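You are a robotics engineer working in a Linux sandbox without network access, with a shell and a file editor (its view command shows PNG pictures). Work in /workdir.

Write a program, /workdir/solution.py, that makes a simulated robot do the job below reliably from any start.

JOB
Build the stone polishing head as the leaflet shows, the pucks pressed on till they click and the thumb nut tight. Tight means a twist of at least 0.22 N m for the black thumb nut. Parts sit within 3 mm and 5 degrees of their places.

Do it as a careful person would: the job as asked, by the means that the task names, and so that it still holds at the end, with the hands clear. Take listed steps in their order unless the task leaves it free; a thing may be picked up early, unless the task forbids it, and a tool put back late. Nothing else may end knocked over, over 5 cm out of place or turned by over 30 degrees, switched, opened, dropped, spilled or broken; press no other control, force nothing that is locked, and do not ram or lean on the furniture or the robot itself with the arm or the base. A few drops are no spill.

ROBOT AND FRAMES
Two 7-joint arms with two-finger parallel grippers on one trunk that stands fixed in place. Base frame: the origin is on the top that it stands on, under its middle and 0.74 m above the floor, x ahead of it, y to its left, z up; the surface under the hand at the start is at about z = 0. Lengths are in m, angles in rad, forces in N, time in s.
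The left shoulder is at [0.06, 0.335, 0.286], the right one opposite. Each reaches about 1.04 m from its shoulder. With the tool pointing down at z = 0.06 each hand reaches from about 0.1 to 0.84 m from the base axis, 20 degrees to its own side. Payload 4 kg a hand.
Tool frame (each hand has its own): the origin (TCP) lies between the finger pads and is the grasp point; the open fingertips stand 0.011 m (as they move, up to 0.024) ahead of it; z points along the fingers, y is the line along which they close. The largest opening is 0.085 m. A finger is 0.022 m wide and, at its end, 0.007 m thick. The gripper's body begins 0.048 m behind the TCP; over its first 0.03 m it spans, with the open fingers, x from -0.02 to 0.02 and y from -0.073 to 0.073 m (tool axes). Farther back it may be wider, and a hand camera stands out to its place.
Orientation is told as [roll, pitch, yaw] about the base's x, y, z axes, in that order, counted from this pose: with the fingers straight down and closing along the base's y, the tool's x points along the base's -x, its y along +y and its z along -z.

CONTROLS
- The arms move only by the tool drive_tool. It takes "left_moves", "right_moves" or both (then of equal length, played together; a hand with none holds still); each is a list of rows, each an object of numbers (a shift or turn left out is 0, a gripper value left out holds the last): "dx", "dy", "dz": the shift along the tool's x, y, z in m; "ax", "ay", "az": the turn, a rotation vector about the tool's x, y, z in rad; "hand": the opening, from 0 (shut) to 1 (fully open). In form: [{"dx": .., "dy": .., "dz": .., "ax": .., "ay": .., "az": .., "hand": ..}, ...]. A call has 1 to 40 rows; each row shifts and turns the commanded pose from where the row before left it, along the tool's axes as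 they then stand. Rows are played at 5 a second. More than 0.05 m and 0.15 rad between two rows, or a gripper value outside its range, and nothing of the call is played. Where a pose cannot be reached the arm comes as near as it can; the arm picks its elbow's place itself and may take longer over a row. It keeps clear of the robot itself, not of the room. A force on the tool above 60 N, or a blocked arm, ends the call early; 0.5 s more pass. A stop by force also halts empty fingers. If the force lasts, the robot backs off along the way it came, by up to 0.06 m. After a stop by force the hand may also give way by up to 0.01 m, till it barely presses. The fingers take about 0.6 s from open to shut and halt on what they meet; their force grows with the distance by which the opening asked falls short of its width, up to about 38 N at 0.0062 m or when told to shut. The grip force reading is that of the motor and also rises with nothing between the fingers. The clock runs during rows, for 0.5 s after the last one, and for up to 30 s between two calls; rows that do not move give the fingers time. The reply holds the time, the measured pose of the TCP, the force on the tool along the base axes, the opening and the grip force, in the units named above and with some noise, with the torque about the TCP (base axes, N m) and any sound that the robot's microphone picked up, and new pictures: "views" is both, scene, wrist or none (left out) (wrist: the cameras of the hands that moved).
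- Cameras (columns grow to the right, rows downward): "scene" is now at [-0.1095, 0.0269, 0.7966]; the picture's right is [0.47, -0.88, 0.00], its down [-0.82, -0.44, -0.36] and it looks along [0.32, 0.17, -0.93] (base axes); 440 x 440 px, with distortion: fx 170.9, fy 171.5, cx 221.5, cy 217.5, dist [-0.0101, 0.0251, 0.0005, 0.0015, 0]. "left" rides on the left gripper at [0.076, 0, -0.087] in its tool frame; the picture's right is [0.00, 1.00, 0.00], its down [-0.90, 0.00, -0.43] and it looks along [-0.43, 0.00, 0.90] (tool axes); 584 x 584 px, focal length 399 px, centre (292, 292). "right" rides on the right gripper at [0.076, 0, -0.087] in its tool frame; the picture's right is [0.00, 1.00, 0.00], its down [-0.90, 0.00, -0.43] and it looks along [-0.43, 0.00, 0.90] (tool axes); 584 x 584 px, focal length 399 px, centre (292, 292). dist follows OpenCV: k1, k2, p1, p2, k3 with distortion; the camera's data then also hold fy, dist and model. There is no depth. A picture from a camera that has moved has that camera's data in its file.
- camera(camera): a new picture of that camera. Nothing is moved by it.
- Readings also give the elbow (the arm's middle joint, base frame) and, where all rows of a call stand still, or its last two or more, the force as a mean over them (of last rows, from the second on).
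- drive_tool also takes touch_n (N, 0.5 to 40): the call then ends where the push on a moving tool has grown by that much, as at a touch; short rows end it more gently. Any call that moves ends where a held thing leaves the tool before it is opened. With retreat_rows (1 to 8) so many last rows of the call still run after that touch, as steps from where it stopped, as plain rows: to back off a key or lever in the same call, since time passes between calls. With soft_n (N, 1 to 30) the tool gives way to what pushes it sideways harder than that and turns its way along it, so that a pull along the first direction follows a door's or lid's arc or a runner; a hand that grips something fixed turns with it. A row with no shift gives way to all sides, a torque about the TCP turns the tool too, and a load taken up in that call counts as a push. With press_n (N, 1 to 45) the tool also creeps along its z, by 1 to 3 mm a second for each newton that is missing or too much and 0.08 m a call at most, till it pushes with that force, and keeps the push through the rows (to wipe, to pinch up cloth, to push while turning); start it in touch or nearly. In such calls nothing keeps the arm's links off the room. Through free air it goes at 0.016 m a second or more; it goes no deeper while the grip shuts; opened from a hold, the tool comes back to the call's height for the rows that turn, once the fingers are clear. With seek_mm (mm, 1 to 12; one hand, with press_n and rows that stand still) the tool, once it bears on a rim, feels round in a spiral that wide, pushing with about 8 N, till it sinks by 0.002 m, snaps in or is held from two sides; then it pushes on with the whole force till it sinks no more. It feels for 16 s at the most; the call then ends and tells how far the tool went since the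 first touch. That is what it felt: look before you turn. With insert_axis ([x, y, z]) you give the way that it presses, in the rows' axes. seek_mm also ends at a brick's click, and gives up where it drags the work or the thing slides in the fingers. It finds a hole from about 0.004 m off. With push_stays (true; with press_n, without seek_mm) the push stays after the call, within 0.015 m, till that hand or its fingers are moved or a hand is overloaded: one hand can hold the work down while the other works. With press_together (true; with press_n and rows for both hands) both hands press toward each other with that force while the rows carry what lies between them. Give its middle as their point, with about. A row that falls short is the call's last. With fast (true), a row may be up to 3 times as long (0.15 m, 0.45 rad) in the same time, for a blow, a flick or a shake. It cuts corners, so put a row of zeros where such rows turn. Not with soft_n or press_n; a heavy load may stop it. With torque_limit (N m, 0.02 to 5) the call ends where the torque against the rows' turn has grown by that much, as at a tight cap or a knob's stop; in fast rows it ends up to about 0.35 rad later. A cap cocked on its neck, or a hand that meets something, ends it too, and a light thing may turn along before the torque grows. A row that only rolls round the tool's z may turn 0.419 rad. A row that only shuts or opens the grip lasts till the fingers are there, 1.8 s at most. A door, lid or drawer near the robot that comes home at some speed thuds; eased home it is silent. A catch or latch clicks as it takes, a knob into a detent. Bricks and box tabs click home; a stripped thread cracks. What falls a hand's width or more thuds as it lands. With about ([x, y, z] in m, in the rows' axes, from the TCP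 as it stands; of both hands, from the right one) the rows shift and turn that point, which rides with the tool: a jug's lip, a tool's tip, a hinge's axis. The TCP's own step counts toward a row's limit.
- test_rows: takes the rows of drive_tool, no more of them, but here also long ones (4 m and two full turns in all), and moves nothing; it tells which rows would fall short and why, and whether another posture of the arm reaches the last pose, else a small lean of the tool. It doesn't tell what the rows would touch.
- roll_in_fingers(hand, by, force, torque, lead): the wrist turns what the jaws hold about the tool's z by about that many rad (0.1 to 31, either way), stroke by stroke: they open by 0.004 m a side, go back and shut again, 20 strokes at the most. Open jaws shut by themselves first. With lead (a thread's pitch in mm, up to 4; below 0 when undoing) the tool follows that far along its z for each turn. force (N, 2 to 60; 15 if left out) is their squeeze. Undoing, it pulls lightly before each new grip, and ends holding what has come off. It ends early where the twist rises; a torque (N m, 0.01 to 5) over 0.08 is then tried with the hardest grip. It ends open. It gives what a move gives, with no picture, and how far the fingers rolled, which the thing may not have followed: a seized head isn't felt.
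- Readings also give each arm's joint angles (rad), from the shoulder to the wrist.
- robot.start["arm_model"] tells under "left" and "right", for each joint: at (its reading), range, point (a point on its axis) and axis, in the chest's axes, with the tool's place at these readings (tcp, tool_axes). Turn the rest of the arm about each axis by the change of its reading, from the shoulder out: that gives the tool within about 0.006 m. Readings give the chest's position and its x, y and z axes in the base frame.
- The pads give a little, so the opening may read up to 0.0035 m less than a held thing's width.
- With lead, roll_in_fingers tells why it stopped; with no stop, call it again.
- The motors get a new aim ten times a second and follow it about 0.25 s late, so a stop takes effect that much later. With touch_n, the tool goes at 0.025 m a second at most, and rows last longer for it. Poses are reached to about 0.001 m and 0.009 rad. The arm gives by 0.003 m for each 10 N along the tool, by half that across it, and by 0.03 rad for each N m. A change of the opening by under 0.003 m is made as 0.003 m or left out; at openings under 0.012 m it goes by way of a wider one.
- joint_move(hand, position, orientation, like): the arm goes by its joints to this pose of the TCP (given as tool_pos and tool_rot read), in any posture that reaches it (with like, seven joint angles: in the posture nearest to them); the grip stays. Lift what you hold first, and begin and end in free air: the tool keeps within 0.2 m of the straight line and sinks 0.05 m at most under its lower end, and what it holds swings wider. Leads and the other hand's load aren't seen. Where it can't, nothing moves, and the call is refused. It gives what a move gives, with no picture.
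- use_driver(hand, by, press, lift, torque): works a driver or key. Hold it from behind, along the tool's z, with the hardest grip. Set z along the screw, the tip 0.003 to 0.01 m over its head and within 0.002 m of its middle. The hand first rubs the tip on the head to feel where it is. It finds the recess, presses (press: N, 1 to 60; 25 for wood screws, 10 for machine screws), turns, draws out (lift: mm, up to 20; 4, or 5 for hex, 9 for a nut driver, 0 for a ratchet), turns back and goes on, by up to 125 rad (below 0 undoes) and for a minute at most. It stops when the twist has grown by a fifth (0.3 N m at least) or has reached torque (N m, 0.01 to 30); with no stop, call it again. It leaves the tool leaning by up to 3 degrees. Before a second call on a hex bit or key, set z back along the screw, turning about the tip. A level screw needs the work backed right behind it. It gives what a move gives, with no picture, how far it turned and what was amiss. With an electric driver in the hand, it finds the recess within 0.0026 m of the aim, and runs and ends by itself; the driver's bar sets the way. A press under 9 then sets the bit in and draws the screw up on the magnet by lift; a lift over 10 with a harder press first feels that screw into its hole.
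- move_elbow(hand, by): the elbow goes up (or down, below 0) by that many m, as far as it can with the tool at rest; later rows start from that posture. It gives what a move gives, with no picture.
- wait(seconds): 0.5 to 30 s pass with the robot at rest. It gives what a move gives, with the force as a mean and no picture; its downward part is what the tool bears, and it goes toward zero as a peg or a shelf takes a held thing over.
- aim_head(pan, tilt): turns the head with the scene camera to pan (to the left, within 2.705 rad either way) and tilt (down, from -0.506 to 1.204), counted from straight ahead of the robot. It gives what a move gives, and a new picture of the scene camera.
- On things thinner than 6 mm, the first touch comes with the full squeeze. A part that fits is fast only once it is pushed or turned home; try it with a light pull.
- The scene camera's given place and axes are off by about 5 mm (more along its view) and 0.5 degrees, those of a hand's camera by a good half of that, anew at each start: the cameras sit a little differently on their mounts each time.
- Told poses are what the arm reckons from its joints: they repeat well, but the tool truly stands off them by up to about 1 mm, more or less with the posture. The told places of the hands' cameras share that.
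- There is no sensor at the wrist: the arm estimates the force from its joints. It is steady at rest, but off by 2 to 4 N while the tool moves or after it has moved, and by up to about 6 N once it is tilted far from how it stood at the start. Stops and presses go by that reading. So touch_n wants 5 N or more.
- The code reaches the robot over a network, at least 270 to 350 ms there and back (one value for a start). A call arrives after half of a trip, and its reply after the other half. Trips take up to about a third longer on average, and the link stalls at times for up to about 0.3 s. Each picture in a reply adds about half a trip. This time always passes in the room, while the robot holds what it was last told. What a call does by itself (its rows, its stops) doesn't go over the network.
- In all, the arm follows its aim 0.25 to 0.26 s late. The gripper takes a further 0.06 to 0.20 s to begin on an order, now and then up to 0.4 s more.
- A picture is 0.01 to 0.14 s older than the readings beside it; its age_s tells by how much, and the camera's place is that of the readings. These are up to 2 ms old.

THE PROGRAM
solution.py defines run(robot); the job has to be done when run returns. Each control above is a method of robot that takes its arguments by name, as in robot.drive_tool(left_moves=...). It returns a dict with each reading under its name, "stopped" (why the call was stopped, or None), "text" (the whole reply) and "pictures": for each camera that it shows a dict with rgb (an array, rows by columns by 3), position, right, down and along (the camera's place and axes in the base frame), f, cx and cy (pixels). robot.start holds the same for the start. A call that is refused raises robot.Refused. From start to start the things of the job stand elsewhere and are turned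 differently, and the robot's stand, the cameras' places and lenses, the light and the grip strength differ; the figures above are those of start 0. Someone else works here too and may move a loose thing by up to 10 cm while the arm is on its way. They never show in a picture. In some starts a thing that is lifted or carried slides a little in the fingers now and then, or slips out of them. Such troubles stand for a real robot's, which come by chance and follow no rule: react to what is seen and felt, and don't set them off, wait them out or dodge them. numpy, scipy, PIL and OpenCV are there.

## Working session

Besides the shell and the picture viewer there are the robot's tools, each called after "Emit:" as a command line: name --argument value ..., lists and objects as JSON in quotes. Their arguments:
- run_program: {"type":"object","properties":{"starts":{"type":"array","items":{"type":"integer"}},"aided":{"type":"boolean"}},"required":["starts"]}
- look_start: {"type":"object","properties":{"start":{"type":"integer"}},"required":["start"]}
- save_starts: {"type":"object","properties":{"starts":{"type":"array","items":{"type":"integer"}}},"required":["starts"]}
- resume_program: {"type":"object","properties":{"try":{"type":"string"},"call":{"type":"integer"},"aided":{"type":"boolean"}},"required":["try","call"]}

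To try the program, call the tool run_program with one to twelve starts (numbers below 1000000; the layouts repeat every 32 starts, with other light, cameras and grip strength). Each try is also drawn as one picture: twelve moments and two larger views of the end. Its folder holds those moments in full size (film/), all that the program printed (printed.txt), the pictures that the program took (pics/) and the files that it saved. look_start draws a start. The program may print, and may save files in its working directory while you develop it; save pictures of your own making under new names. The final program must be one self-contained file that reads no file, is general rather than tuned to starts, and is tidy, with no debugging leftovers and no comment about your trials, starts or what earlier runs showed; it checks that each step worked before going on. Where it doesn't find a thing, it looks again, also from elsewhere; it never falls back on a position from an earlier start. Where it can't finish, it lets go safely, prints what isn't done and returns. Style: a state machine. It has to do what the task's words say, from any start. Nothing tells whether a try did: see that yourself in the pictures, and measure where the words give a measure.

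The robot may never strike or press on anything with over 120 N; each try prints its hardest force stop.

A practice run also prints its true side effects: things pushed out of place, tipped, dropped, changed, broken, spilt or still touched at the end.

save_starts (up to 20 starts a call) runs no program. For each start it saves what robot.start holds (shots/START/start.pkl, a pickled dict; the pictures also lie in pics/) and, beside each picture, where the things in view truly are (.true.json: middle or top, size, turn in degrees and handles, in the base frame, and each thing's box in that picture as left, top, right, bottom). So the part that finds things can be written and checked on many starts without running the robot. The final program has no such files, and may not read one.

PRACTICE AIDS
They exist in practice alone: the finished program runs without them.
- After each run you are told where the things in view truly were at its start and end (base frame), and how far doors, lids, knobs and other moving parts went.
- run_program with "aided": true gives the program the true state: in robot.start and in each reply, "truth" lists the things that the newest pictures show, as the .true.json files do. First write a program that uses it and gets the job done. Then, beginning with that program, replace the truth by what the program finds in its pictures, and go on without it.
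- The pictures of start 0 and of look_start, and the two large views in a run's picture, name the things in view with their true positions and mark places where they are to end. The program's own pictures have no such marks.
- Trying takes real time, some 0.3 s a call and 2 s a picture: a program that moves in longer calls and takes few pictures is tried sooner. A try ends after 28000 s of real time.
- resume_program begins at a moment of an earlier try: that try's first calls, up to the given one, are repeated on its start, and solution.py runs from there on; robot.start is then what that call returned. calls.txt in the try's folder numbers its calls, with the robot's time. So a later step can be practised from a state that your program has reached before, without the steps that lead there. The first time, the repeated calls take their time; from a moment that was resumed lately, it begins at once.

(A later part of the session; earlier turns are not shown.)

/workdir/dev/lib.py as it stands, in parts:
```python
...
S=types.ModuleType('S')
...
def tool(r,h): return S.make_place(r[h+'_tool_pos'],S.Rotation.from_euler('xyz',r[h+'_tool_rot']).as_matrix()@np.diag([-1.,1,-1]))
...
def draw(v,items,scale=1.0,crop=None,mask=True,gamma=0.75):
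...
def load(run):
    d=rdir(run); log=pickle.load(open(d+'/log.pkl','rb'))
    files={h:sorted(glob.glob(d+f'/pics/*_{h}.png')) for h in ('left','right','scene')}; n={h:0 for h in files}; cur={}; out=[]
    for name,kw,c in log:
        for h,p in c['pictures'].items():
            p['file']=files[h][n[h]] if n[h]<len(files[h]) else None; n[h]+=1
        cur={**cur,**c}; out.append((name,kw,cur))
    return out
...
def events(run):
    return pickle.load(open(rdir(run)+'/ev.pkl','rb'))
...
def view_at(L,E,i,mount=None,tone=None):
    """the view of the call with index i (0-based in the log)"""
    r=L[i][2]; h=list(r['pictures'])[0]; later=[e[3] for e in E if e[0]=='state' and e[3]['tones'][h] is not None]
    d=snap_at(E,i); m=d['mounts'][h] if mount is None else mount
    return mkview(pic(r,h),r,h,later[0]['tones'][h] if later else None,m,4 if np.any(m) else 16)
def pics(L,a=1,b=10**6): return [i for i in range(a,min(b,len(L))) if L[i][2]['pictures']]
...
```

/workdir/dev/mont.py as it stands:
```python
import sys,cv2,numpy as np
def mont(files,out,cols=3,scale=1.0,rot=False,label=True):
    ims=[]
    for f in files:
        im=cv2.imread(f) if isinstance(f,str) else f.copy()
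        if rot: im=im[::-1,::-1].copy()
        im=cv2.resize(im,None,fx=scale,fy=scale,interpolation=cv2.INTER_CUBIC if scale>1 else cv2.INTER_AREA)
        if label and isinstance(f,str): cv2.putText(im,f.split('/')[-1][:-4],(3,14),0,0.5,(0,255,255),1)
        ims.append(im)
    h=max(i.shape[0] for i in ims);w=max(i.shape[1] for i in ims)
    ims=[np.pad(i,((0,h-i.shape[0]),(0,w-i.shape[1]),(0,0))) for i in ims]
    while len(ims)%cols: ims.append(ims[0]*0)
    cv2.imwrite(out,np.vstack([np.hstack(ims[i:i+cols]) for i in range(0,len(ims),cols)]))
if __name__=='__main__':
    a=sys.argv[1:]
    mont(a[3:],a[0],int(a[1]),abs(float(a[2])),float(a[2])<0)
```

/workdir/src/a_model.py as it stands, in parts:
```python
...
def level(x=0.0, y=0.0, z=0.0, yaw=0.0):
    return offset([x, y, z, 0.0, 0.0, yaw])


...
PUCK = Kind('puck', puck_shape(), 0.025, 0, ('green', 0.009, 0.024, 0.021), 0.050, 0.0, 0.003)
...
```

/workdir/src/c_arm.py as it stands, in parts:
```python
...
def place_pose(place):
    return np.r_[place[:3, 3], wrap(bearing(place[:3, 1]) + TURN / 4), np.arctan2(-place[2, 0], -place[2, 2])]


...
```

```bash
cd /workdir/dev; python3 - <<'E'
from lib import *
L=load('16:21');E=events('16:21'); ST=[e for e in E if e[0]=='state']; ims=[]
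for i in pics(L):
    st=[e for e in ST if e[1]<=i][-1]
    if st[2] in('search',) or (st[2]=='survey' and 'left' in L[i][2]['pictures']):
        v=view_at(L,E,i); h=list(L[i][2]['pictures'])[0]
        im=draw(v,[(S.PUCK.shape,S.level(-0.037,0.325))],0.6); cv2.putText(im,f'{i} {st[2]} {h}',(3,16),0,0.5,(0,255,255),1); ims.append(im); print(i,np.round(S.place_pose(tool(L[i][2],h)),2))
mont(ims[:12],'m.png',4); print(ST[-1][3]['outline'])
print([(n[:2],np.round(p[:2,3],2).tolist(),round(w,2)) for n,p,w in [e for e in ST if e[1]==170][0][3]['things']])
E
```

```text
12 [ 0.36  0.2   0.4   1.95 -0.  ]
14 [0.36 0.2  0.4  0.38 0.  ]
16 [ 0.36  0.2   0.4  -1.18  0.01]
18 [ 0.36  0.2   0.4  -2.75  0.  ]
163 [0.08 0.61 0.31 1.06 0.  ]
166 [ 0.29  0.17  0.31  0.72 -0.  ]
169 [ 0.41  0.57  0.31 -1.6  -0.  ]
214 [ 0.27 -0.21  0.31  0.12  0.01]
221 [ 0.16 -0.59  0.31 -2.52  0.01]
249 [ 0.29 -0.49  0.31 -0.16  0.  ]
270 [ 0.23 -0.55  0.31 -0.46 -0.01]
[[-0.3925  0.9197 -0.6217]
 [ 1.      0.0037 -0.759 ]
 [-0.9998 -0.021  -0.1168]
 [-0.9874 -0.1583 -0.1601]
 [-0.3946 -0.9188 -0.6222]
 [-0.9765  0.2154 -0.1943]
 [ 0.5612  0.8277 -0.8681]
 [ 0.7484  0.6632 -0.8405]
 [ 0.8674 -0.4977 -0.7873]
 [ 0.5369 -0.8437 -0.8703]
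 [-0.9991  0.0422 -0.1262]
 [-0.9918  0.128  -0.1535]]
[('pu', [0.23, -0.6], np.float64(0.22)), ('pu', [0.18, -0.6], np.float64(0.21)), ('br', [0.28, -0.2], np.float64(0.25)), ('pu', [0.17, -0.25], np.float64(0.33)), ('wa', [-0.03, 0.16], np.float64(1.31)), ('sp', [0.18, 0.72], np.float64(0.28)), ('pu', [-0.04, 0.32], np.float64(2.65)), ('pu', [0.17, -0.14], np.float64(0.28)), ('br', [0.06, 0.18], np.float64(1.05)), ('br', [0.38, 0.2], np.float64(1.41)), ('br', [0.27, 0.27], np.float64(1.21)), ('th', [0.19, 0.24], np.float64(2.13))]
```

View /workdir/dev/m.png

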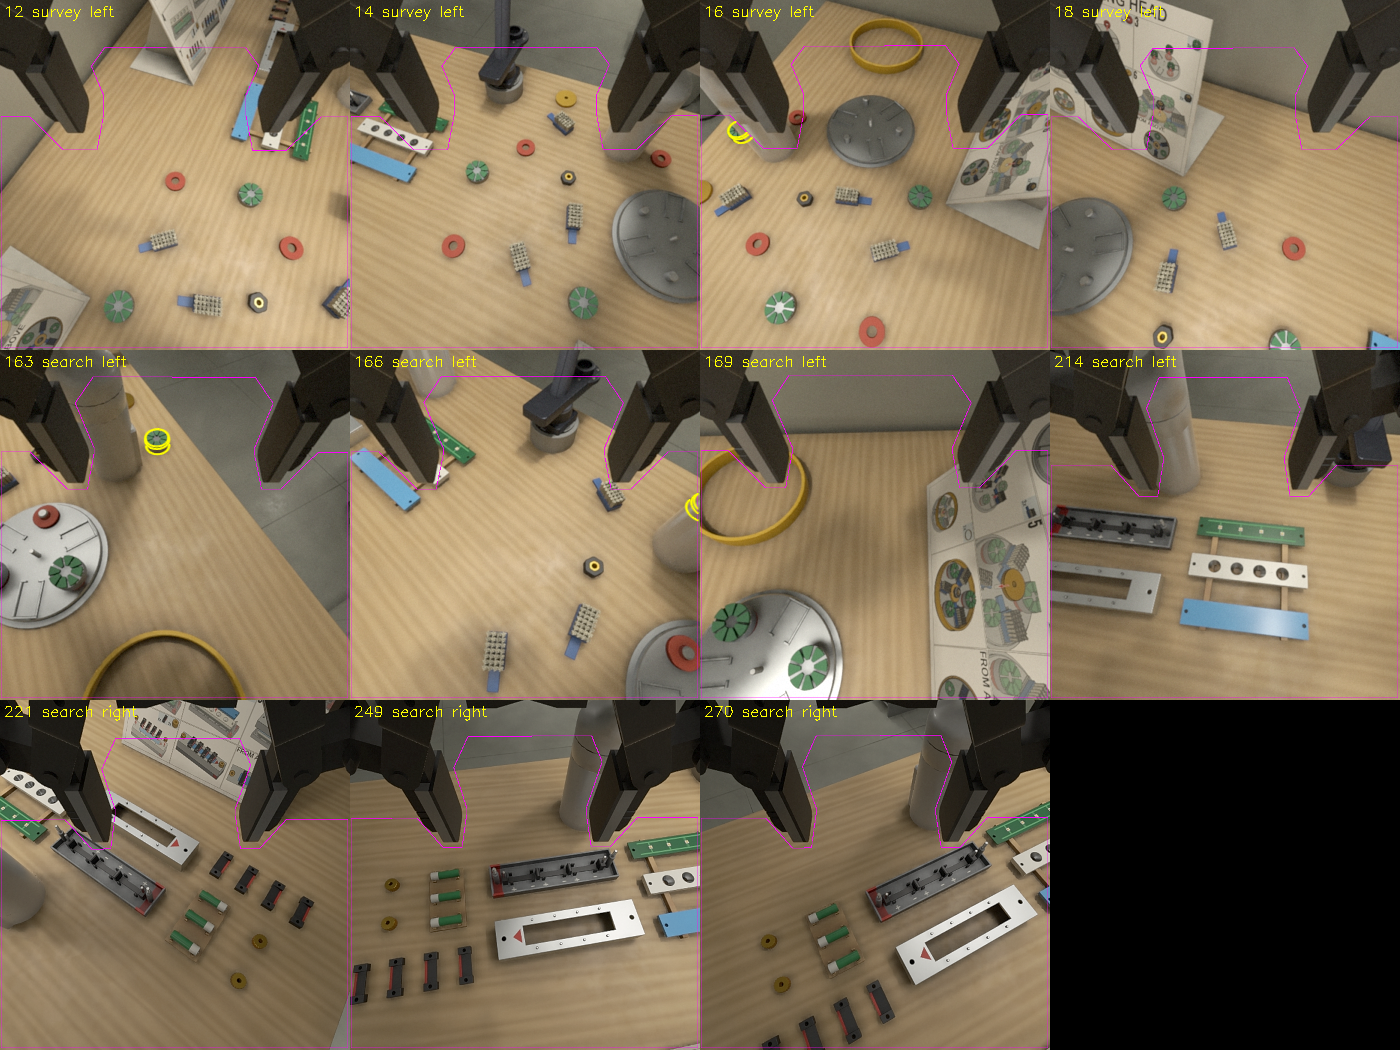

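```bash
cd /workdir; wc -l src/*.py; cat src/a_model.py src/b_vision.py
```

```text
  303 src/a_model.py
  287 src/b_vision.py
  251 src/c_arm.py
  197 src/d_table.py
  228 src/e_plan.py
  431 src/f_job.py
 1697 total
"""Builds the stone polishing head in the order of its leaflet.

Cushion rings and pucks go on the pegs of the drive disc, brush blocks in its
pockets, washer and thumb nut on its stud, and the splash ring round its rim.
Things are found by colour and then located by fitting their edges in the hand
cameras' pictures.  The class Job at the end is the state machine.

Lengths are in m and angles in rad.  A place is a 4 x 4 matrix in the base
frame.  A hand pose is [x, y, z, heading, tilt]: heading is the direction of the
hand's camera side, and tilt leans the wrist to that side about the line along
which the fingers close, so that a part held with a tilt still stays level.
"""
import contextlib
import itertools
from collections import namedtuple

import cv2
import numpy as np
from scipy import ndimage
from scipy.spatial import ConvexHull
from scipy.spatial.transform import Rotation

MM = 0.001
TURN = 2 * np.pi


# ------------------------------------------------------------------ geometry

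def wrap(angle, period=TURN):
    return (angle + period / 2) % period - period / 2


def direction(angle):
    return np.stack([np.cos(angle), np.sin(angle)], axis=-1)


def length(vectors):
    return np.linalg.norm(vectors, axis=-1)


def bearing(vectors):
    return np.arctan2(vectors[..., 1], vectors[..., 0])


def make_place(position, axes):
    place = np.eye(4)
    place[:3, :3], place[:3, 3] = axes, position
    return place


def offset(step):
    """The place given by a shift (step[:3]) and a rotation vector (step[3:])."""
    return make_place(step[:3], Rotation.from_rotvec(step[3:]).as_matrix())


def level(x=0.0, y=0.0, z=0.0, yaw=0.0):
    return offset([x, y, z, 0.0, 0.0, yaw])


def apply(place, points):
    return points @ place[:3, :3].T + place[:3, 3]


def inverse(place):
    return np.linalg.inv(place)


def yaw_of(place):
    return bearing(place[:3, 0])


def circle(radius, z, count):
    return np.c_[np.reshape(radius, (-1, 1)) * direction(np.arange(count) * TURN / count), np.full(count, z)]


def lattice(*axes):
    return np.array(list(itertools.product(*axes)), float)


# -------------------------------------------------------------------- shapes

class Shape:
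    """A thing in its own frame (origin in the middle of its foot), built from sizes in mm.

    It consists of points on its edges, solids that hide such points, and marks:
    points that show a known colour.
    """

    def __init__(self):
        self.points = np.zeros((0, 3))
        self.tangents = np.zeros((0, 3))
        self.solids = []
        self.marks = []

    def loop(self, points):
        tangents = np.roll(points, -1, axis=0) - np.roll(points, 1, axis=0)
        return self._edge(points, tangents)

    def rim(self, radius, z):
        return self.loop(circle(radius, z, int(np.clip(3 * radius, 20, 140))))

    def line(self, start, end):
        span = np.subtract(end, start)
        count = max(2, int(length(span) / 2.5))
        shares = (np.arange(count) + 0.7) / (count + 0.4)
        return self._edge(start + np.outer(shares, span), np.tile(span, (count, 1)))

    def _edge(self, points, tangents):
        self.points = np.vstack([self.points, points * MM])
        self.tangents = np.vstack([self.tangents, tangents / length(tangents)[:, None]])
        return self

    def tube(self, inner, outer, bottom, top):
        self.solids.append((np.eye(4), True, np.array([inner or -9, bottom]) * MM, np.array([outer, top]) * MM))
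        return self

    def block(self, low, high):
        self.solids.append((np.eye(4), False, np.array(low) * MM, np.array(high) * MM))
        return self

    def box_edges(self, low, high):
        for start, end in itertools.combinations(lattice(*zip(low, high)), 2):
            if np.count_nonzero(end - start) == 1:
                self.line(start, end)
        return self

    def mark(self, colour, *points):
        self.marks.append((colour, np.vstack(points) * MM))
        return self

    def add(self, other, place):
        self.points = np.vstack([self.points, apply(place, other.points)])
        self.tangents = np.vstack([self.tangents, other.tangents @ place[:3, :3].T])
        self.solids += [(into @ inverse(place), *rest) for into, *rest in other.solids]
        return self

    def hides(self, points, eye):
        """Which of the points the solids hide from the eye (both in the shape's frame)."""
        rays = eye - points
        rays /= length(rays)[:, None]
        steps = np.r_[0.8, 1.5, np.arange(2.5, 62, 2.5)] * MM
        samples = points[:, None] + rays[:, None] * steps[:, None]
        hidden = np.zeros(len(points), bool)
        for into, is_round, low, high in self.solids:
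            local = apply(into, samples)
            if is_round:
                local = np.stack([length(local[..., :2]), local[..., 2]], axis=-1)
            hidden |= ((local > low + 0.1 * MM) & (local < high - 0.1 * MM)).all(axis=-1).any(axis=1)
        return hidden

    def top(self, points):
        """How high the shape stands over these points of its ground plane."""
        top = np.zeros(points.shape[:-1])
        for into, is_round, low, high in self.solids:
            local = points @ into[:2, :2].T + into[:2, 3]
            local = length(local)[..., None] if is_round else local
            inside = ((local >= low[:-1]) & (local <= high[:-1])).all(axis=-1)
            top = np.maximum(top, inside * (high[-1] - into[2, 3]))
        return top

    def corners(self):
        """Sets of points whose hulls together enclose the solids."""
        for into, is_round, low, high in self.solids:
            if is_round:
                rims = np.stack([circle(max(radius, 0), z, 32) for radius, z in lattice(*zip(low, high))], axis=1)
                yield from apply(inverse(into), np.hstack([rims, np.roll(rims, 1, axis=0)]))
            else:
                yield apply(inverse(into), lattice(*zip(low, high)))


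def ring_shape():
    shape = Shape().rim(21.7, 9.8).rim(21.7, 0.3).rim(8.6, 9.2).rim(8.6, 0.8).tube(8.6, 21.7, 0.8, 9.2)
    return shape.mark('red', circle(12, 10, 10), circle(19, 10, 16)).mark('wood', circle(27, 0, 24))


def puck_shape():
    shape = Shape().rim(24.3, 22).rim(25, 0).rim(25, 15.6).tube(0, 25, 0, 15.6).tube(8, 24.3, 15.6, 22)
    return shape.mark('green', circle(15, 22, 13), circle(21, 22, 19)).mark('wood', circle(30, 0, 24))


def brush_shape():
    base, tongue = ((-24, -14, 0), (24, 14, 14)), ((-51, -8, 0), (-24, 8, 5))
    shape = Shape().box_edges(*base).box_edges(*tongue).block(*base).block(*tongue)
    shape.block((-23, -13, 14), (23, 13, 34))
    shape.mark('blue', lattice((-48, -42, -36, -30), (-5, 0, 5), (5,)),
               lattice((-18, -6, 6, 18), (-14, 14), (8,)), lattice((24,), (-8, 0, 8), (8,)))
    shape.mark('bristle', lattice((-18, -9, 0, 9, 18), (-9, 0, 9), (34,)))
    return shape.mark('wood', lattice((-20, -7, 7, 20), (-19, 19), (0,)), lattice((29,), (-10, 0, 10), (0,)),
                      lattice((-48, -39, -30), (-14, 14), (0,)), lattice((-57,), (-5, 5), (0,)))


def washer_shape():
    shape = Shape().rim(27.8, 8.8).rim(28, 0).rim(4.6, 9).tube(4.6, 27.8, 0, 8.8)
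    return shape.mark('brass', circle(10, 9, 8), circle(24, 9, 20)).mark('wood', circle(33, 0, 24))


def nut_shape():
    lobes = 15.8 + np.cos(6 * np.arange(54) * TURN / 54)
    shape = Shape().loop(circle(lobes - 0.8, 15.8, 54)).loop(circle(lobes, 0.8, 54)).rim(7.3, 16).rim(4.4, 15.6)
    shape.tube(0, 14, 0.8, 15.6).mark('dark', circle(12, 16, 18)).mark('brass', circle(6.1, 16, 10))
    return shape.mark('wood', circle(22, 0, 24))


def splash_shape():
    shape = Shape().rim(107, 28).rim(100.7, 28).rim(107, 0).rim(100.7, 0).tube(100.7, 107, 0, 28)
    return shape.mark('brass', circle(104, 28, 60)).mark('wood', circle(116, 0, 30), circle(88, 0, 30))


PLATE = 18 * MM
PEGS = [level(yaw=k * TURN / 3) @ level(70 * MM, 0, PLATE) for k in range(3)]
POCKETS = [level(yaw=(k + 0.5) * TURN / 3) @ level(68 * MM, 0, PLATE) for k in range(3)]


def disc_shape():
    shape = Shape().rim(108, 7).rim(98.5, 18).rim(100, 16.5).tube(0, 108, 0, 7).tube(0, 100, 7, 16.5)
    shape.tube(0, 98.5, 16.5, 18).rim(3, 43).tube(0, 4, 18, 42)
    peg = Shape().rim(6, 20).rim(8, 18).rim(8, 0).tube(0, 8, 0, 18).tube(0, 6, 18, 20)
    pocket = Shape().block((24.6, -17.6, 0), (27.6, 17.6, 6)).line((24.6, -14, 0), (24.6, 14, 0))
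    for side in (-1, 1):
        near, far = sorted((14.6 * side, 17.6 * side))
        pocket.block((-27.6, near, 0), (24.6, far, 4))
        pocket.line((-24, near, 0), (24, near, 0)).line((-24, far, 0), (24, far, 0))
    for peg_place, pocket_place in zip(PEGS, POCKETS):
        shape.add(peg, peg_place).add(pocket, pocket_place)
    shape.mark('steel', circle(35, 18, 12), circle(96, 18, 36), circle(105, 7, 24))
    return shape.mark('wood', circle(116, 0, 48))


def leaflet_top(points):
    """How high a leaflet on its stand is; x runs back from the middle of its front edge."""
    depth, side = np.moveaxis(points, -1, 0)
    return ((depth > 0) & (depth < 0.195) & (abs(side) < 0.212)) * np.minimum(0.006 + 1.74 * depth, 0.268)


# radius: of the whole thing.  period: the turn after which it looks the same (0 if round).
# patch: colour, inner and outer radius and height of the patch by which it is spotted.
# width: between the fingers.  squeeze: the opening asked for to hold it (rubber must stay round).
# tips: how high over its foot the fingertips stay.
Kind = namedtuple('Kind', 'name shape radius period patch width squeeze tips')
DISC = Kind('drive disc', disc_shape(), 0.108, TURN, ('steel', 0.0, 0.104, 0.014), None, None, None)
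RING = Kind('cushion ring', ring_shape(), 0.022, 0, ('red', 0.009, 0.021, 0.007), 0.044, 0.041, 0.0018)
PUCK = Kind('puck', puck_shape(), 0.025, 0, ('green', 0.009, 0.024, 0.021), 0.050, 0.0, 0.003)
BRUSH = Kind('brush block', brush_shape(), 0.028, TURN, ('blue', 0.0, 0.007, 0.006), 0.028, 0.0, 0.007)
WASHER = Kind('washer', washer_shape(), 0.028, 0, ('brass', 0.006, 0.027, 0.007), 0.056, 0.0, 0.0018)
NUT = Kind('thumb nut', nut_shape(), 0.017, TURN / 6, ('dark', 0.008, 0.016, 0.012), 0.032, 0.0, 0.0045)
SPLASH = Kind('splash ring', splash_shape(), 0.107, 0, ('brass', 0.100, 0.108, 0.022), 0.0063, 0.0, 0.014)
PARTS = (SPLASH, RING, PUCK, BRUSH, WASHER, NUT)
SPLASH_WALL = 0.1039

# site: the part's place on the disc.  entry and stop: the heights of its foot where it meets
# its guide and where it comes to bear.
Step = namedtuple('Step', 'kind site entry stop')
STEPS = ([Step(RING, peg, 0.038, 0.018) for peg in PEGS]
         + [Step(PUCK, peg @ level(z=0.010), 0.038, 0.029) for peg in PEGS]
         + [Step(BRUSH, pocket, 0.024, 0.018) for pocket in POCKETS]
         + [Step(WASHER, level(z=0.0235), 0.043, 0.0235),
            Step(NUT, level(z=0.033), 0.043, 0.040),
            Step(SPLASH, level(z=0.007), 0.018, 0.007)])
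THREAD_PITCH = 0.00125


# ---------------------------------------------------------------------- hand

FULL_OPENING = 0.085
FINGER_HALF_WIDTH = 0.011
CAMERA = make_place((0.076, 0, -0.087), np.transpose([(0, 1, 0), (-0.903, 0, -0.430), (-0.430, 0, 0.903)]))


def tip_reach(opening):
    """How far the fingertips stand ahead of the TCP."""
    return np.sqrt(0.0567 ** 2 - (opening / 2 - 0.0055) ** 2) - 0.032


def finger_pieces(opening):
    """The fingers, their links and the palm as tapered boxes (8 corners each) in the tool frame."""
    tip, pad = tip_reach(opening), opening / 2
    finger = np.vstack([lattice((-0.011, 0.011), (pad, pad + 0.007), (tip,)),
                        lattice((-0.012, 0.012), (pad, pad + 0.013), (tip - 0.038,))])
    links = np.vstack([lattice((-0.02, 0.02), (pad + 0.002, pad + 0.032), (tip - 0.034,)),
                       lattice((-0.02, 0.02), (0.008, 0.075), (-0.06,))])
    palm = lattice((-0.02, 0.02), (-0.03, 0.03), (-0.048, -0.06))
    return [finger, finger * [1, -1, 1], links, links * [1, -1, 1], palm]


HAND_BODY = [lattice((-0.036, 0.036), (-0.04, 0.04), (-0.062, -0.33)),
             lattice((-0.022, 0.022), (-0.075, 0.075), (-0.06, -0.095)),
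             lattice((0.036, 0.096), (-0.03, 0.03), (-0.082, -0.17)),
             lattice((-0.06, -0.036), (-0.03, 0.03), (-0.072, -0.118))]


def skin(corners, spacing):
    """Points spread over the faces of a tapered box."""
    cube = corners.reshape(2, 2, 2, 3)
    counts = [int(length(np.diff(cube, axis=axis)).max() / spacing) + 2 for axis in range(3)]
    shares = lattice(*[np.linspace(0, 1, count) for count in counts])
    shares = shares[(shares % 1 == 0).any(axis=1)]
    return np.einsum('na,nb,nc,abcd->nd', *np.stack([1 - shares.T, shares.T], axis=-1), cube)


def hand_points(opening):
    pieces = finger_pieces(opening) + HAND_BODY
    spacings = (0.008, 0.008, 0.02, 0.02) + (0.04,) * 5
    return np.vstack([skin(piece, spacing) for piece, spacing in zip(pieces, spacings)])


# -------------------------------------------------------------------- vision

def chroma(rgb):
    """Brightness, and red and blue against green on a log scale."""
    smooth = cv2.GaussianBlur(rgb.astype(np.float32), (0, 0), 1.0)
    log = np.log(smooth + 6)
    return smooth, np.stack([log[..., 0] - log[..., 1], log[..., 2] - log[..., 1]], axis=-1)


def wood_tone(pictures):
    """The chroma of the table top in one camera's pictures: the most orange of their common colours."""
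    smooth, tones = chroma(np.vstack([picture['rgb'] for picture in pictures]))
    tones = tones[(smooth[..., 1] > 45) & (tones[..., 0] < 0.45) & (tones[..., 1] > -0.7)]
    orange = tones @ [0.5, -0.87]
    tone = tones[orange > np.percentile(orange, 80)].mean(axis=0)
    for _ in range(6):
        tone = tones[length(tones - tone) < 0.09].mean(axis=0)
    return tone


class View:
    """A picture with its camera.  `clear` tells the pixels that the own hand leaves free."""

    def __init__(self, picture, tone, mount=(0,) * 6):
        self.rgb = picture['rgb'].astype(np.float32)
        left, _, right = np.linalg.svd(np.column_stack([picture[axis] for axis in ('right', 'down', 'along')]))
        self.told = make_place(picture['position'], left @ right)
        self.place = self.told @ offset(mount)
        self.focal = picture['f']
        self.centre = np.array([picture['cx'], picture['cy']]) - 0.5
        self.clear = np.zeros(self.rgb.shape[:2], bool)
        self.clear[3:-3, 3:-3] = True
        self.colours = self._classify(tone)

    def _classify(self, tone):
        smooth, tones = chroma(self.rgb)
        red, blue = np.moveaxis(tones - tone, -1, 0)
        orange = 0.5 * red - 0.87 * blue
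        wood = (abs(0.87 * red + 0.5 * blue) < 0.08) & (orange > -0.14) & (orange < 0.2)
        light = smooth[..., 1] / (np.median(smooth[wood, 1]) if wood.any() else 110)
        glare = smooth[..., :2].min(axis=-1) > 235
        colours = {'wood': wood & ~glare, 'red': (red > 0.3) & (blue > -0.25),
                   'green': (red < -0.33) & (blue < 0.2), 'blue': (blue > 0.44) & (red < -0.24),
                   'brass': (blue < -0.26) & (red < 0.3) | glare}
        colours['steel'] = (orange < -0.17) & ~colours['green'] & ~colours['blue'] | glare
        colours['dark'] = colours['steel'] & (light < 0.65) | (light < 0.2)
        colours['bristle'] = (orange < -0.08) & ~colours['green'] & ~colours['blue']
        return colours

    @property
    def eye(self):
        return self.place[:3, 3]

    def project(self, points, place=None):
        place = self.place if place is None else place
        local = (points - place[:3, 3]) @ place[:3, :3]
        flat = np.clip(local[..., :2] / np.maximum(local[..., 2:], 1e-3), -4, 4)
        return flat * self.focal + self.centre

    def read(self, layer, pixels):
        """The values of a layer at the pixels; those outside read as its border."""
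        index = np.clip(np.rint(pixels), 0, np.array(layer.shape[::-1]) - 1).astype(int)
        return layer[index[..., 1], index[..., 0]]

    def shows(self, colour, points):
        return self.read(self.colours[colour] & self.clear, self.project(points))

    def without(self, place, hulls, margin):
        """A copy of `clear` without the hulls of these sets of points, grown by a margin in pixels."""
        covered = np.zeros(self.clear.shape, np.uint8)
        for points in hulls:
            pixels = np.rint(self.project(apply(place, points))).astype(np.int32)
            cv2.fillConvexPoly(covered, cv2.convexHull(pixels), 1)
        return self.clear & ~cv2.dilate(covered, np.ones((2 * margin + 1,) * 2, np.uint8)).astype(bool)

    def cover(self, centres, radius):
        """Takes balls round these points, such as an arm's links, out of `clear`."""
        covered = np.zeros(self.clear.shape, np.uint8)
        depths = (centres - self.eye) @ self.place[:3, 2]
        for centre, depth in zip(centres[depths > 0.04], depths[depths > 0.04]):
            size = self.focal * radius * length(centre - self.eye) / depth ** 2
            if length(centre - self.eye) < 2.2 * depth:
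                cv2.circle(covered, np.rint(self.project(centre)).astype(int).tolist(), int(size), 1, -1)
        self.clear &= covered == 0

    def edge_strength(self, pixels, normals, reach):
        """The colour gradient across each edge point, at steps of half a pixel within the reach."""
        steps = np.arange(-2 * reach - 4, 2 * reach + 5) / 2
        across = pixels[:, None] + normals[:, None] * steps[:, None]
        along = normals[:, None, ::-1] * [1, -1]
        profile = sum(cv2.remap(self.rgb, (across + k * along).astype(np.float32), None, cv2.INTER_LINEAR,
                                borderMode=cv2.BORDER_REPLICATE) for k in (-1.2, 0, 1.2)) / 3
        profile = 2 * profile - 1.3 * profile.mean(axis=-1, keepdims=True)  # Hue counts more than shade.
        return 2 * length(ndimage.gaussian_filter1d(profile, 1.2, axis=1, order=1))[:, 4:-4]


def match(view, shape, place, span, step, yaws=(0.0,), least=0.65):
    """Shifts and turns a shape till its marks best show their colours.  Gives (score, place).

    At least the share `least` of the marks has to be in view for a full score.
    """
    shifts = np.arange(-round(span / step), round(span / step) + 1) * step
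    shifts = lattice(shifts, shifts, (0,))
    best = (0.0, place)
    for yaw in yaws:
        turned = place @ level(yaw=yaw)
        eye = apply(inverse(turned), view.eye)
        shares = []
        for colour, points in shape.marks:
            pixels = view.project(apply(turned, points[~shape.hides(points, eye)]) + shifts[:, None])
            seen = view.read(view.clear, pixels)
            hits = (view.read(view.colours[colour], pixels) & seen).sum(axis=1)
            shares.append(hits / np.maximum(seen.sum(axis=1), least * seen.shape[1] + 1e-6))
        scores = np.prod(shares, axis=0)
        if scores.max() > best[0]:
            top = shifts[scores.argmax()]
            plateau = (scores > 0.97 * scores.max()) & (length(shifts - top) < 4 * step)
            best = (scores.max(), level(*shifts[plateau].mean(axis=0)) @ turned)
    return best


def candidates(view, kind):
    """Points of the table over which a patch of the kind's colour and size lies."""
    colour, inner, outer, height = kind.patch
    cell = 0.002 if outer < 0.05 else 0.004
    ticks = np.arange(-0.5, 0.5, cell)
    middle = view.eye + view.place[:3, 2] * view.eye[2] / max(-view.place[2, 2], 0.7)
    ground = np.stack(np.broadcast_arrays(middle[0] + ticks[:, None], middle[1] + ticks, height), axis=-1)
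    patch = view.shows(colour, ground).astype(np.float32)
    side = np.arange(-int(outer / cell) - 10, int(outer / cell) + 11) * cell
    radius = np.hypot(side[:, None], side)
    inside = (radius >= inner) & (radius <= outer)
    beyond = (radius > outer + 5 * cell) & (radius < outer + 10 * cell)
    response = cv2.filter2D(patch, -1, inside / inside.sum() - beyond / beyond.sum(), borderType=cv2.BORDER_CONSTANT)
    peaks = (response > 0.3) & (response == ndimage.maximum_filter(response, 15))
    return ground[peaks][np.argsort(-response[peaks])][:, :2]


def spot(view, kind):
    """The score and place of each thing of a kind that a picture shows standing on the table."""
    found, tried = [], []
    for point in candidates(view, kind):
        if len(tried) == 14 or any(length(point - other) < 0.025 for other in tried):
            continue
        tried.append(point)
        place = level(*point)
        if kind is BRUSH:
            _, place = match(view, kind.shape, place, 0.045, 0.005, np.arange(24) * TURN / 24)
        yaws = np.arange(-3, 4) * 0.05 if kind is BRUSH else (0.0,)
        score, place = match(view, kind.shape, place, 0.01, 0.0015, yaws)
        if score > 0.4:
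            found.append((score, place))
    found.sort(key=lambda sighting: -sighting[0])
    return [(score, place) for i, (score, place) in enumerate(found)
            if all(length(place[:2, 3] - better[:2, 3]) > 1.2 * kind.radius for _, better in found[:i])]


class Edges:
    """The points on a shape's edges that a view can see."""

    def __init__(self, view, shape, place, clear=None):
        clear = view.clear if clear is None else clear
        keep = view.read(clear, view.project(apply(place, shape.points)))
        keep[keep] = ~shape.hides(shape.points[keep], apply(inverse(place), view.eye))
        self.view, self.points, self.tangents = view, shape.points[keep], shape.tangents[keep]

    def linearise(self, project, count):
        """Pixels, normals and the motion across the edge per unit of each of the parameters."""
        pixels = project(self.points, np.zeros(count))
        along = project(self.points + self.tangents * 1e-4, np.zeros(count)) - pixels
        normals = along[:, ::-1] * [1, -1] / np.maximum(length(along), 1e-9)[:, None]
        motion = [((project(self.points, step) - pixels) * normals).sum(axis=1) for step in np.eye(count) * 1e-5]
        return pixels, normals, np.transpose(motion) / 1e-5

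    def misses(self, pixels, normals, reach):
        """How far the picture's edge lies from each point, and how much that counts."""
        strength = self.view.edge_strength(pixels, normals, reach)
        peak = strength.argmax(axis=1)
        inner = np.clip(peak, 1, 4 * reach - 1)
        before, top, after = (strength[np.arange(len(peak)), inner + k] for k in (-1, 0, 1))
        miss = (inner + 0.5 * (before - after) / np.minimum(before - 2 * top + after, -1e-6)) / 2 - reach
        sure = (peak == inner) * np.clip((top - 2.5) / 6, 0, 1)
        return np.where(sure > 0, miss, 0), sure


def robust_step(motion, miss, sure, prior, sigma):
    """The least-squares step that removes the misses, with a pull of the parameters back by `prior`."""
    free = sigma > 0
    step = np.zeros(len(sigma))
    for scale in (2.0, 1.0, 0.6, 0.6):
        weights = 0.2 * sure / (1 + ((miss - motion @ step) / scale) ** 2)
        weighted = motion[:, free].T * weights
        step[free] = np.linalg.solve(weighted @ motion[:, free] + np.diag(sigma[free] ** -2.0),
                                     weighted @ miss - prior[free] / sigma[free] ** 2)
    return step


Fit = namedtuple('Fit', 'place share')


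def fit(view, shape, place, span, sigma, clear=None):
    """Lays a shape's edges on the picture's.  Gives the place and the share of edge points that agree.

    span and sigma hold, for the three shifts and three turns in the shape's frame, how far
    to search and how far the place may be off (0: not at all).
    """
    span, sigma, moved = np.array(span, float), np.array(sigma, float), np.zeros(6)
    edges = Edges(view, shape, place, clear)
    if len(edges.points) < 12:
        return Fit(place, 0.0)

    def project(points, step):
        return view.project(apply(place @ offset(moved + step), points))

    for _ in range(2):
        pixels, normals, motion = edges.linearise(project, 6)
        travel = np.percentile(abs(motion), 90, axis=0) * span
        most = 15 if np.count_nonzero(span) < 3 else 8
        counts = np.minimum(np.ceil(travel), most).astype(int)
        steps = lattice(*[np.linspace(-s, s, 2 * n + 1) for s, n in zip(span, counts)])
        shifts = steps @ motion.T
        reach = int(abs(shifts).max()) + 2
        strength = view.edge_strength(pixels, normals, reach)
        strength = strength / (strength + 12)
        strength = ndimage.gaussian_filter1d(strength, max(1.0, travel.max() / most), axis=1)
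        scores = strength[np.arange(len(pixels)), np.rint(2 * (shifts + reach)).astype(int)].sum(axis=1)
        moved += steps[scores.argmax()]
        span = span * 1.5 / np.maximum(counts, 1.5)
    edges = Edges(view, shape, place @ offset(moved), clear)
    if len(edges.points) < 12:
        return Fit(place, 0.0)
    for reach in (3, 2, 2, 2):
        pixels, normals, motion = edges.linearise(project, 6)
        miss, sure = edges.misses(pixels, normals, reach)
        moved += robust_step(motion, miss, sure, moved, sigma)
    return Fit(place @ offset(moved), np.mean((sure > 0.15) & (abs(miss) < 1.0)))


def best_turn(view, shape, place, period, clear=None):
    """The place, turned about its z so that the shape's edges meet the strongest edges of the picture."""
    def strength(turned):
        edges = Edges(view, shape, turned, clear)
        if len(edges.points) < 12:
            return 0.0
        pixels, normals, _ = edges.linearise(lambda points, _: view.project(apply(turned, points)), 1)
        peaks = view.edge_strength(pixels, normals, 2).max(axis=1)
        return np.mean(peaks / (peaks + 12))

    return max((place @ level(yaw=yaw) for yaw in np.arange(-period / 2, period / 2, 0.03)), key=strength)


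def fit_at_any_depth(view, kind, shape, place):
    """Fits a thing in the view of a camera that may sit a centimetre off along its axis."""
    turn, fits = 0.1 * bool(kind.period), []
    for depth in np.linspace(-0.012, 0.012, 7):
        _, start = match(view, kind.shape, level(*depth * view.place[:3, 2]) @ place, 0.012, 0.0015)
        fits.append(fit(view, shape, start, (0.003, 0.003, 0, 0, 0, turn), (0.01, 0.01, 0.01, 0.01, 0.01, turn)))
    return max(fits, key=lambda found: found.share)


def fit_mount(views, shape, places, guess, turn):
    """Finds how the camera sits on its mount from several views of one thing on the table.

    places holds where each view by itself puts the thing, and turn how far its yaw may be off.
    Gives the mount's error, the thing's place and the share of edge points that agree.
    """
    sigma = np.array([0.003, 0.003, 0.005, 0.006, 0.006, 0.006, 0.01, 0.01, 0.0003, 0.002, 0.002, turn])
    edges = [Edges(view, shape, place) for view, place in zip(views, places)]
    state = np.zeros(12)
    for round_ in range(7):
        rows = []
        for edge, place in zip(edges, places):
            def project(points, step, view=edge.view):
                total = state + step
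                return view.project(apply(guess @ offset(total[6:]), points), view.told @ offset(total[:6]))

            pixels, normals, motion = edge.linearise(project, 12)
            if round_ < 3:
                miss = ((edge.view.project(apply(place, edge.points)) - pixels) * normals).sum(axis=1)
                rows.append((motion, miss, np.ones(len(miss))))
            else:
                rows.append((motion, *edge.misses(pixels, normals, 2)))
        motion, miss, sure = (np.concatenate(column) for column in zip(*rows))
        state += robust_step(motion, miss, sure, state, sigma)
    return state[:6], guess @ offset(state[6:]), np.mean((sure > 0.15) & (abs(miss) < 1.0))
```

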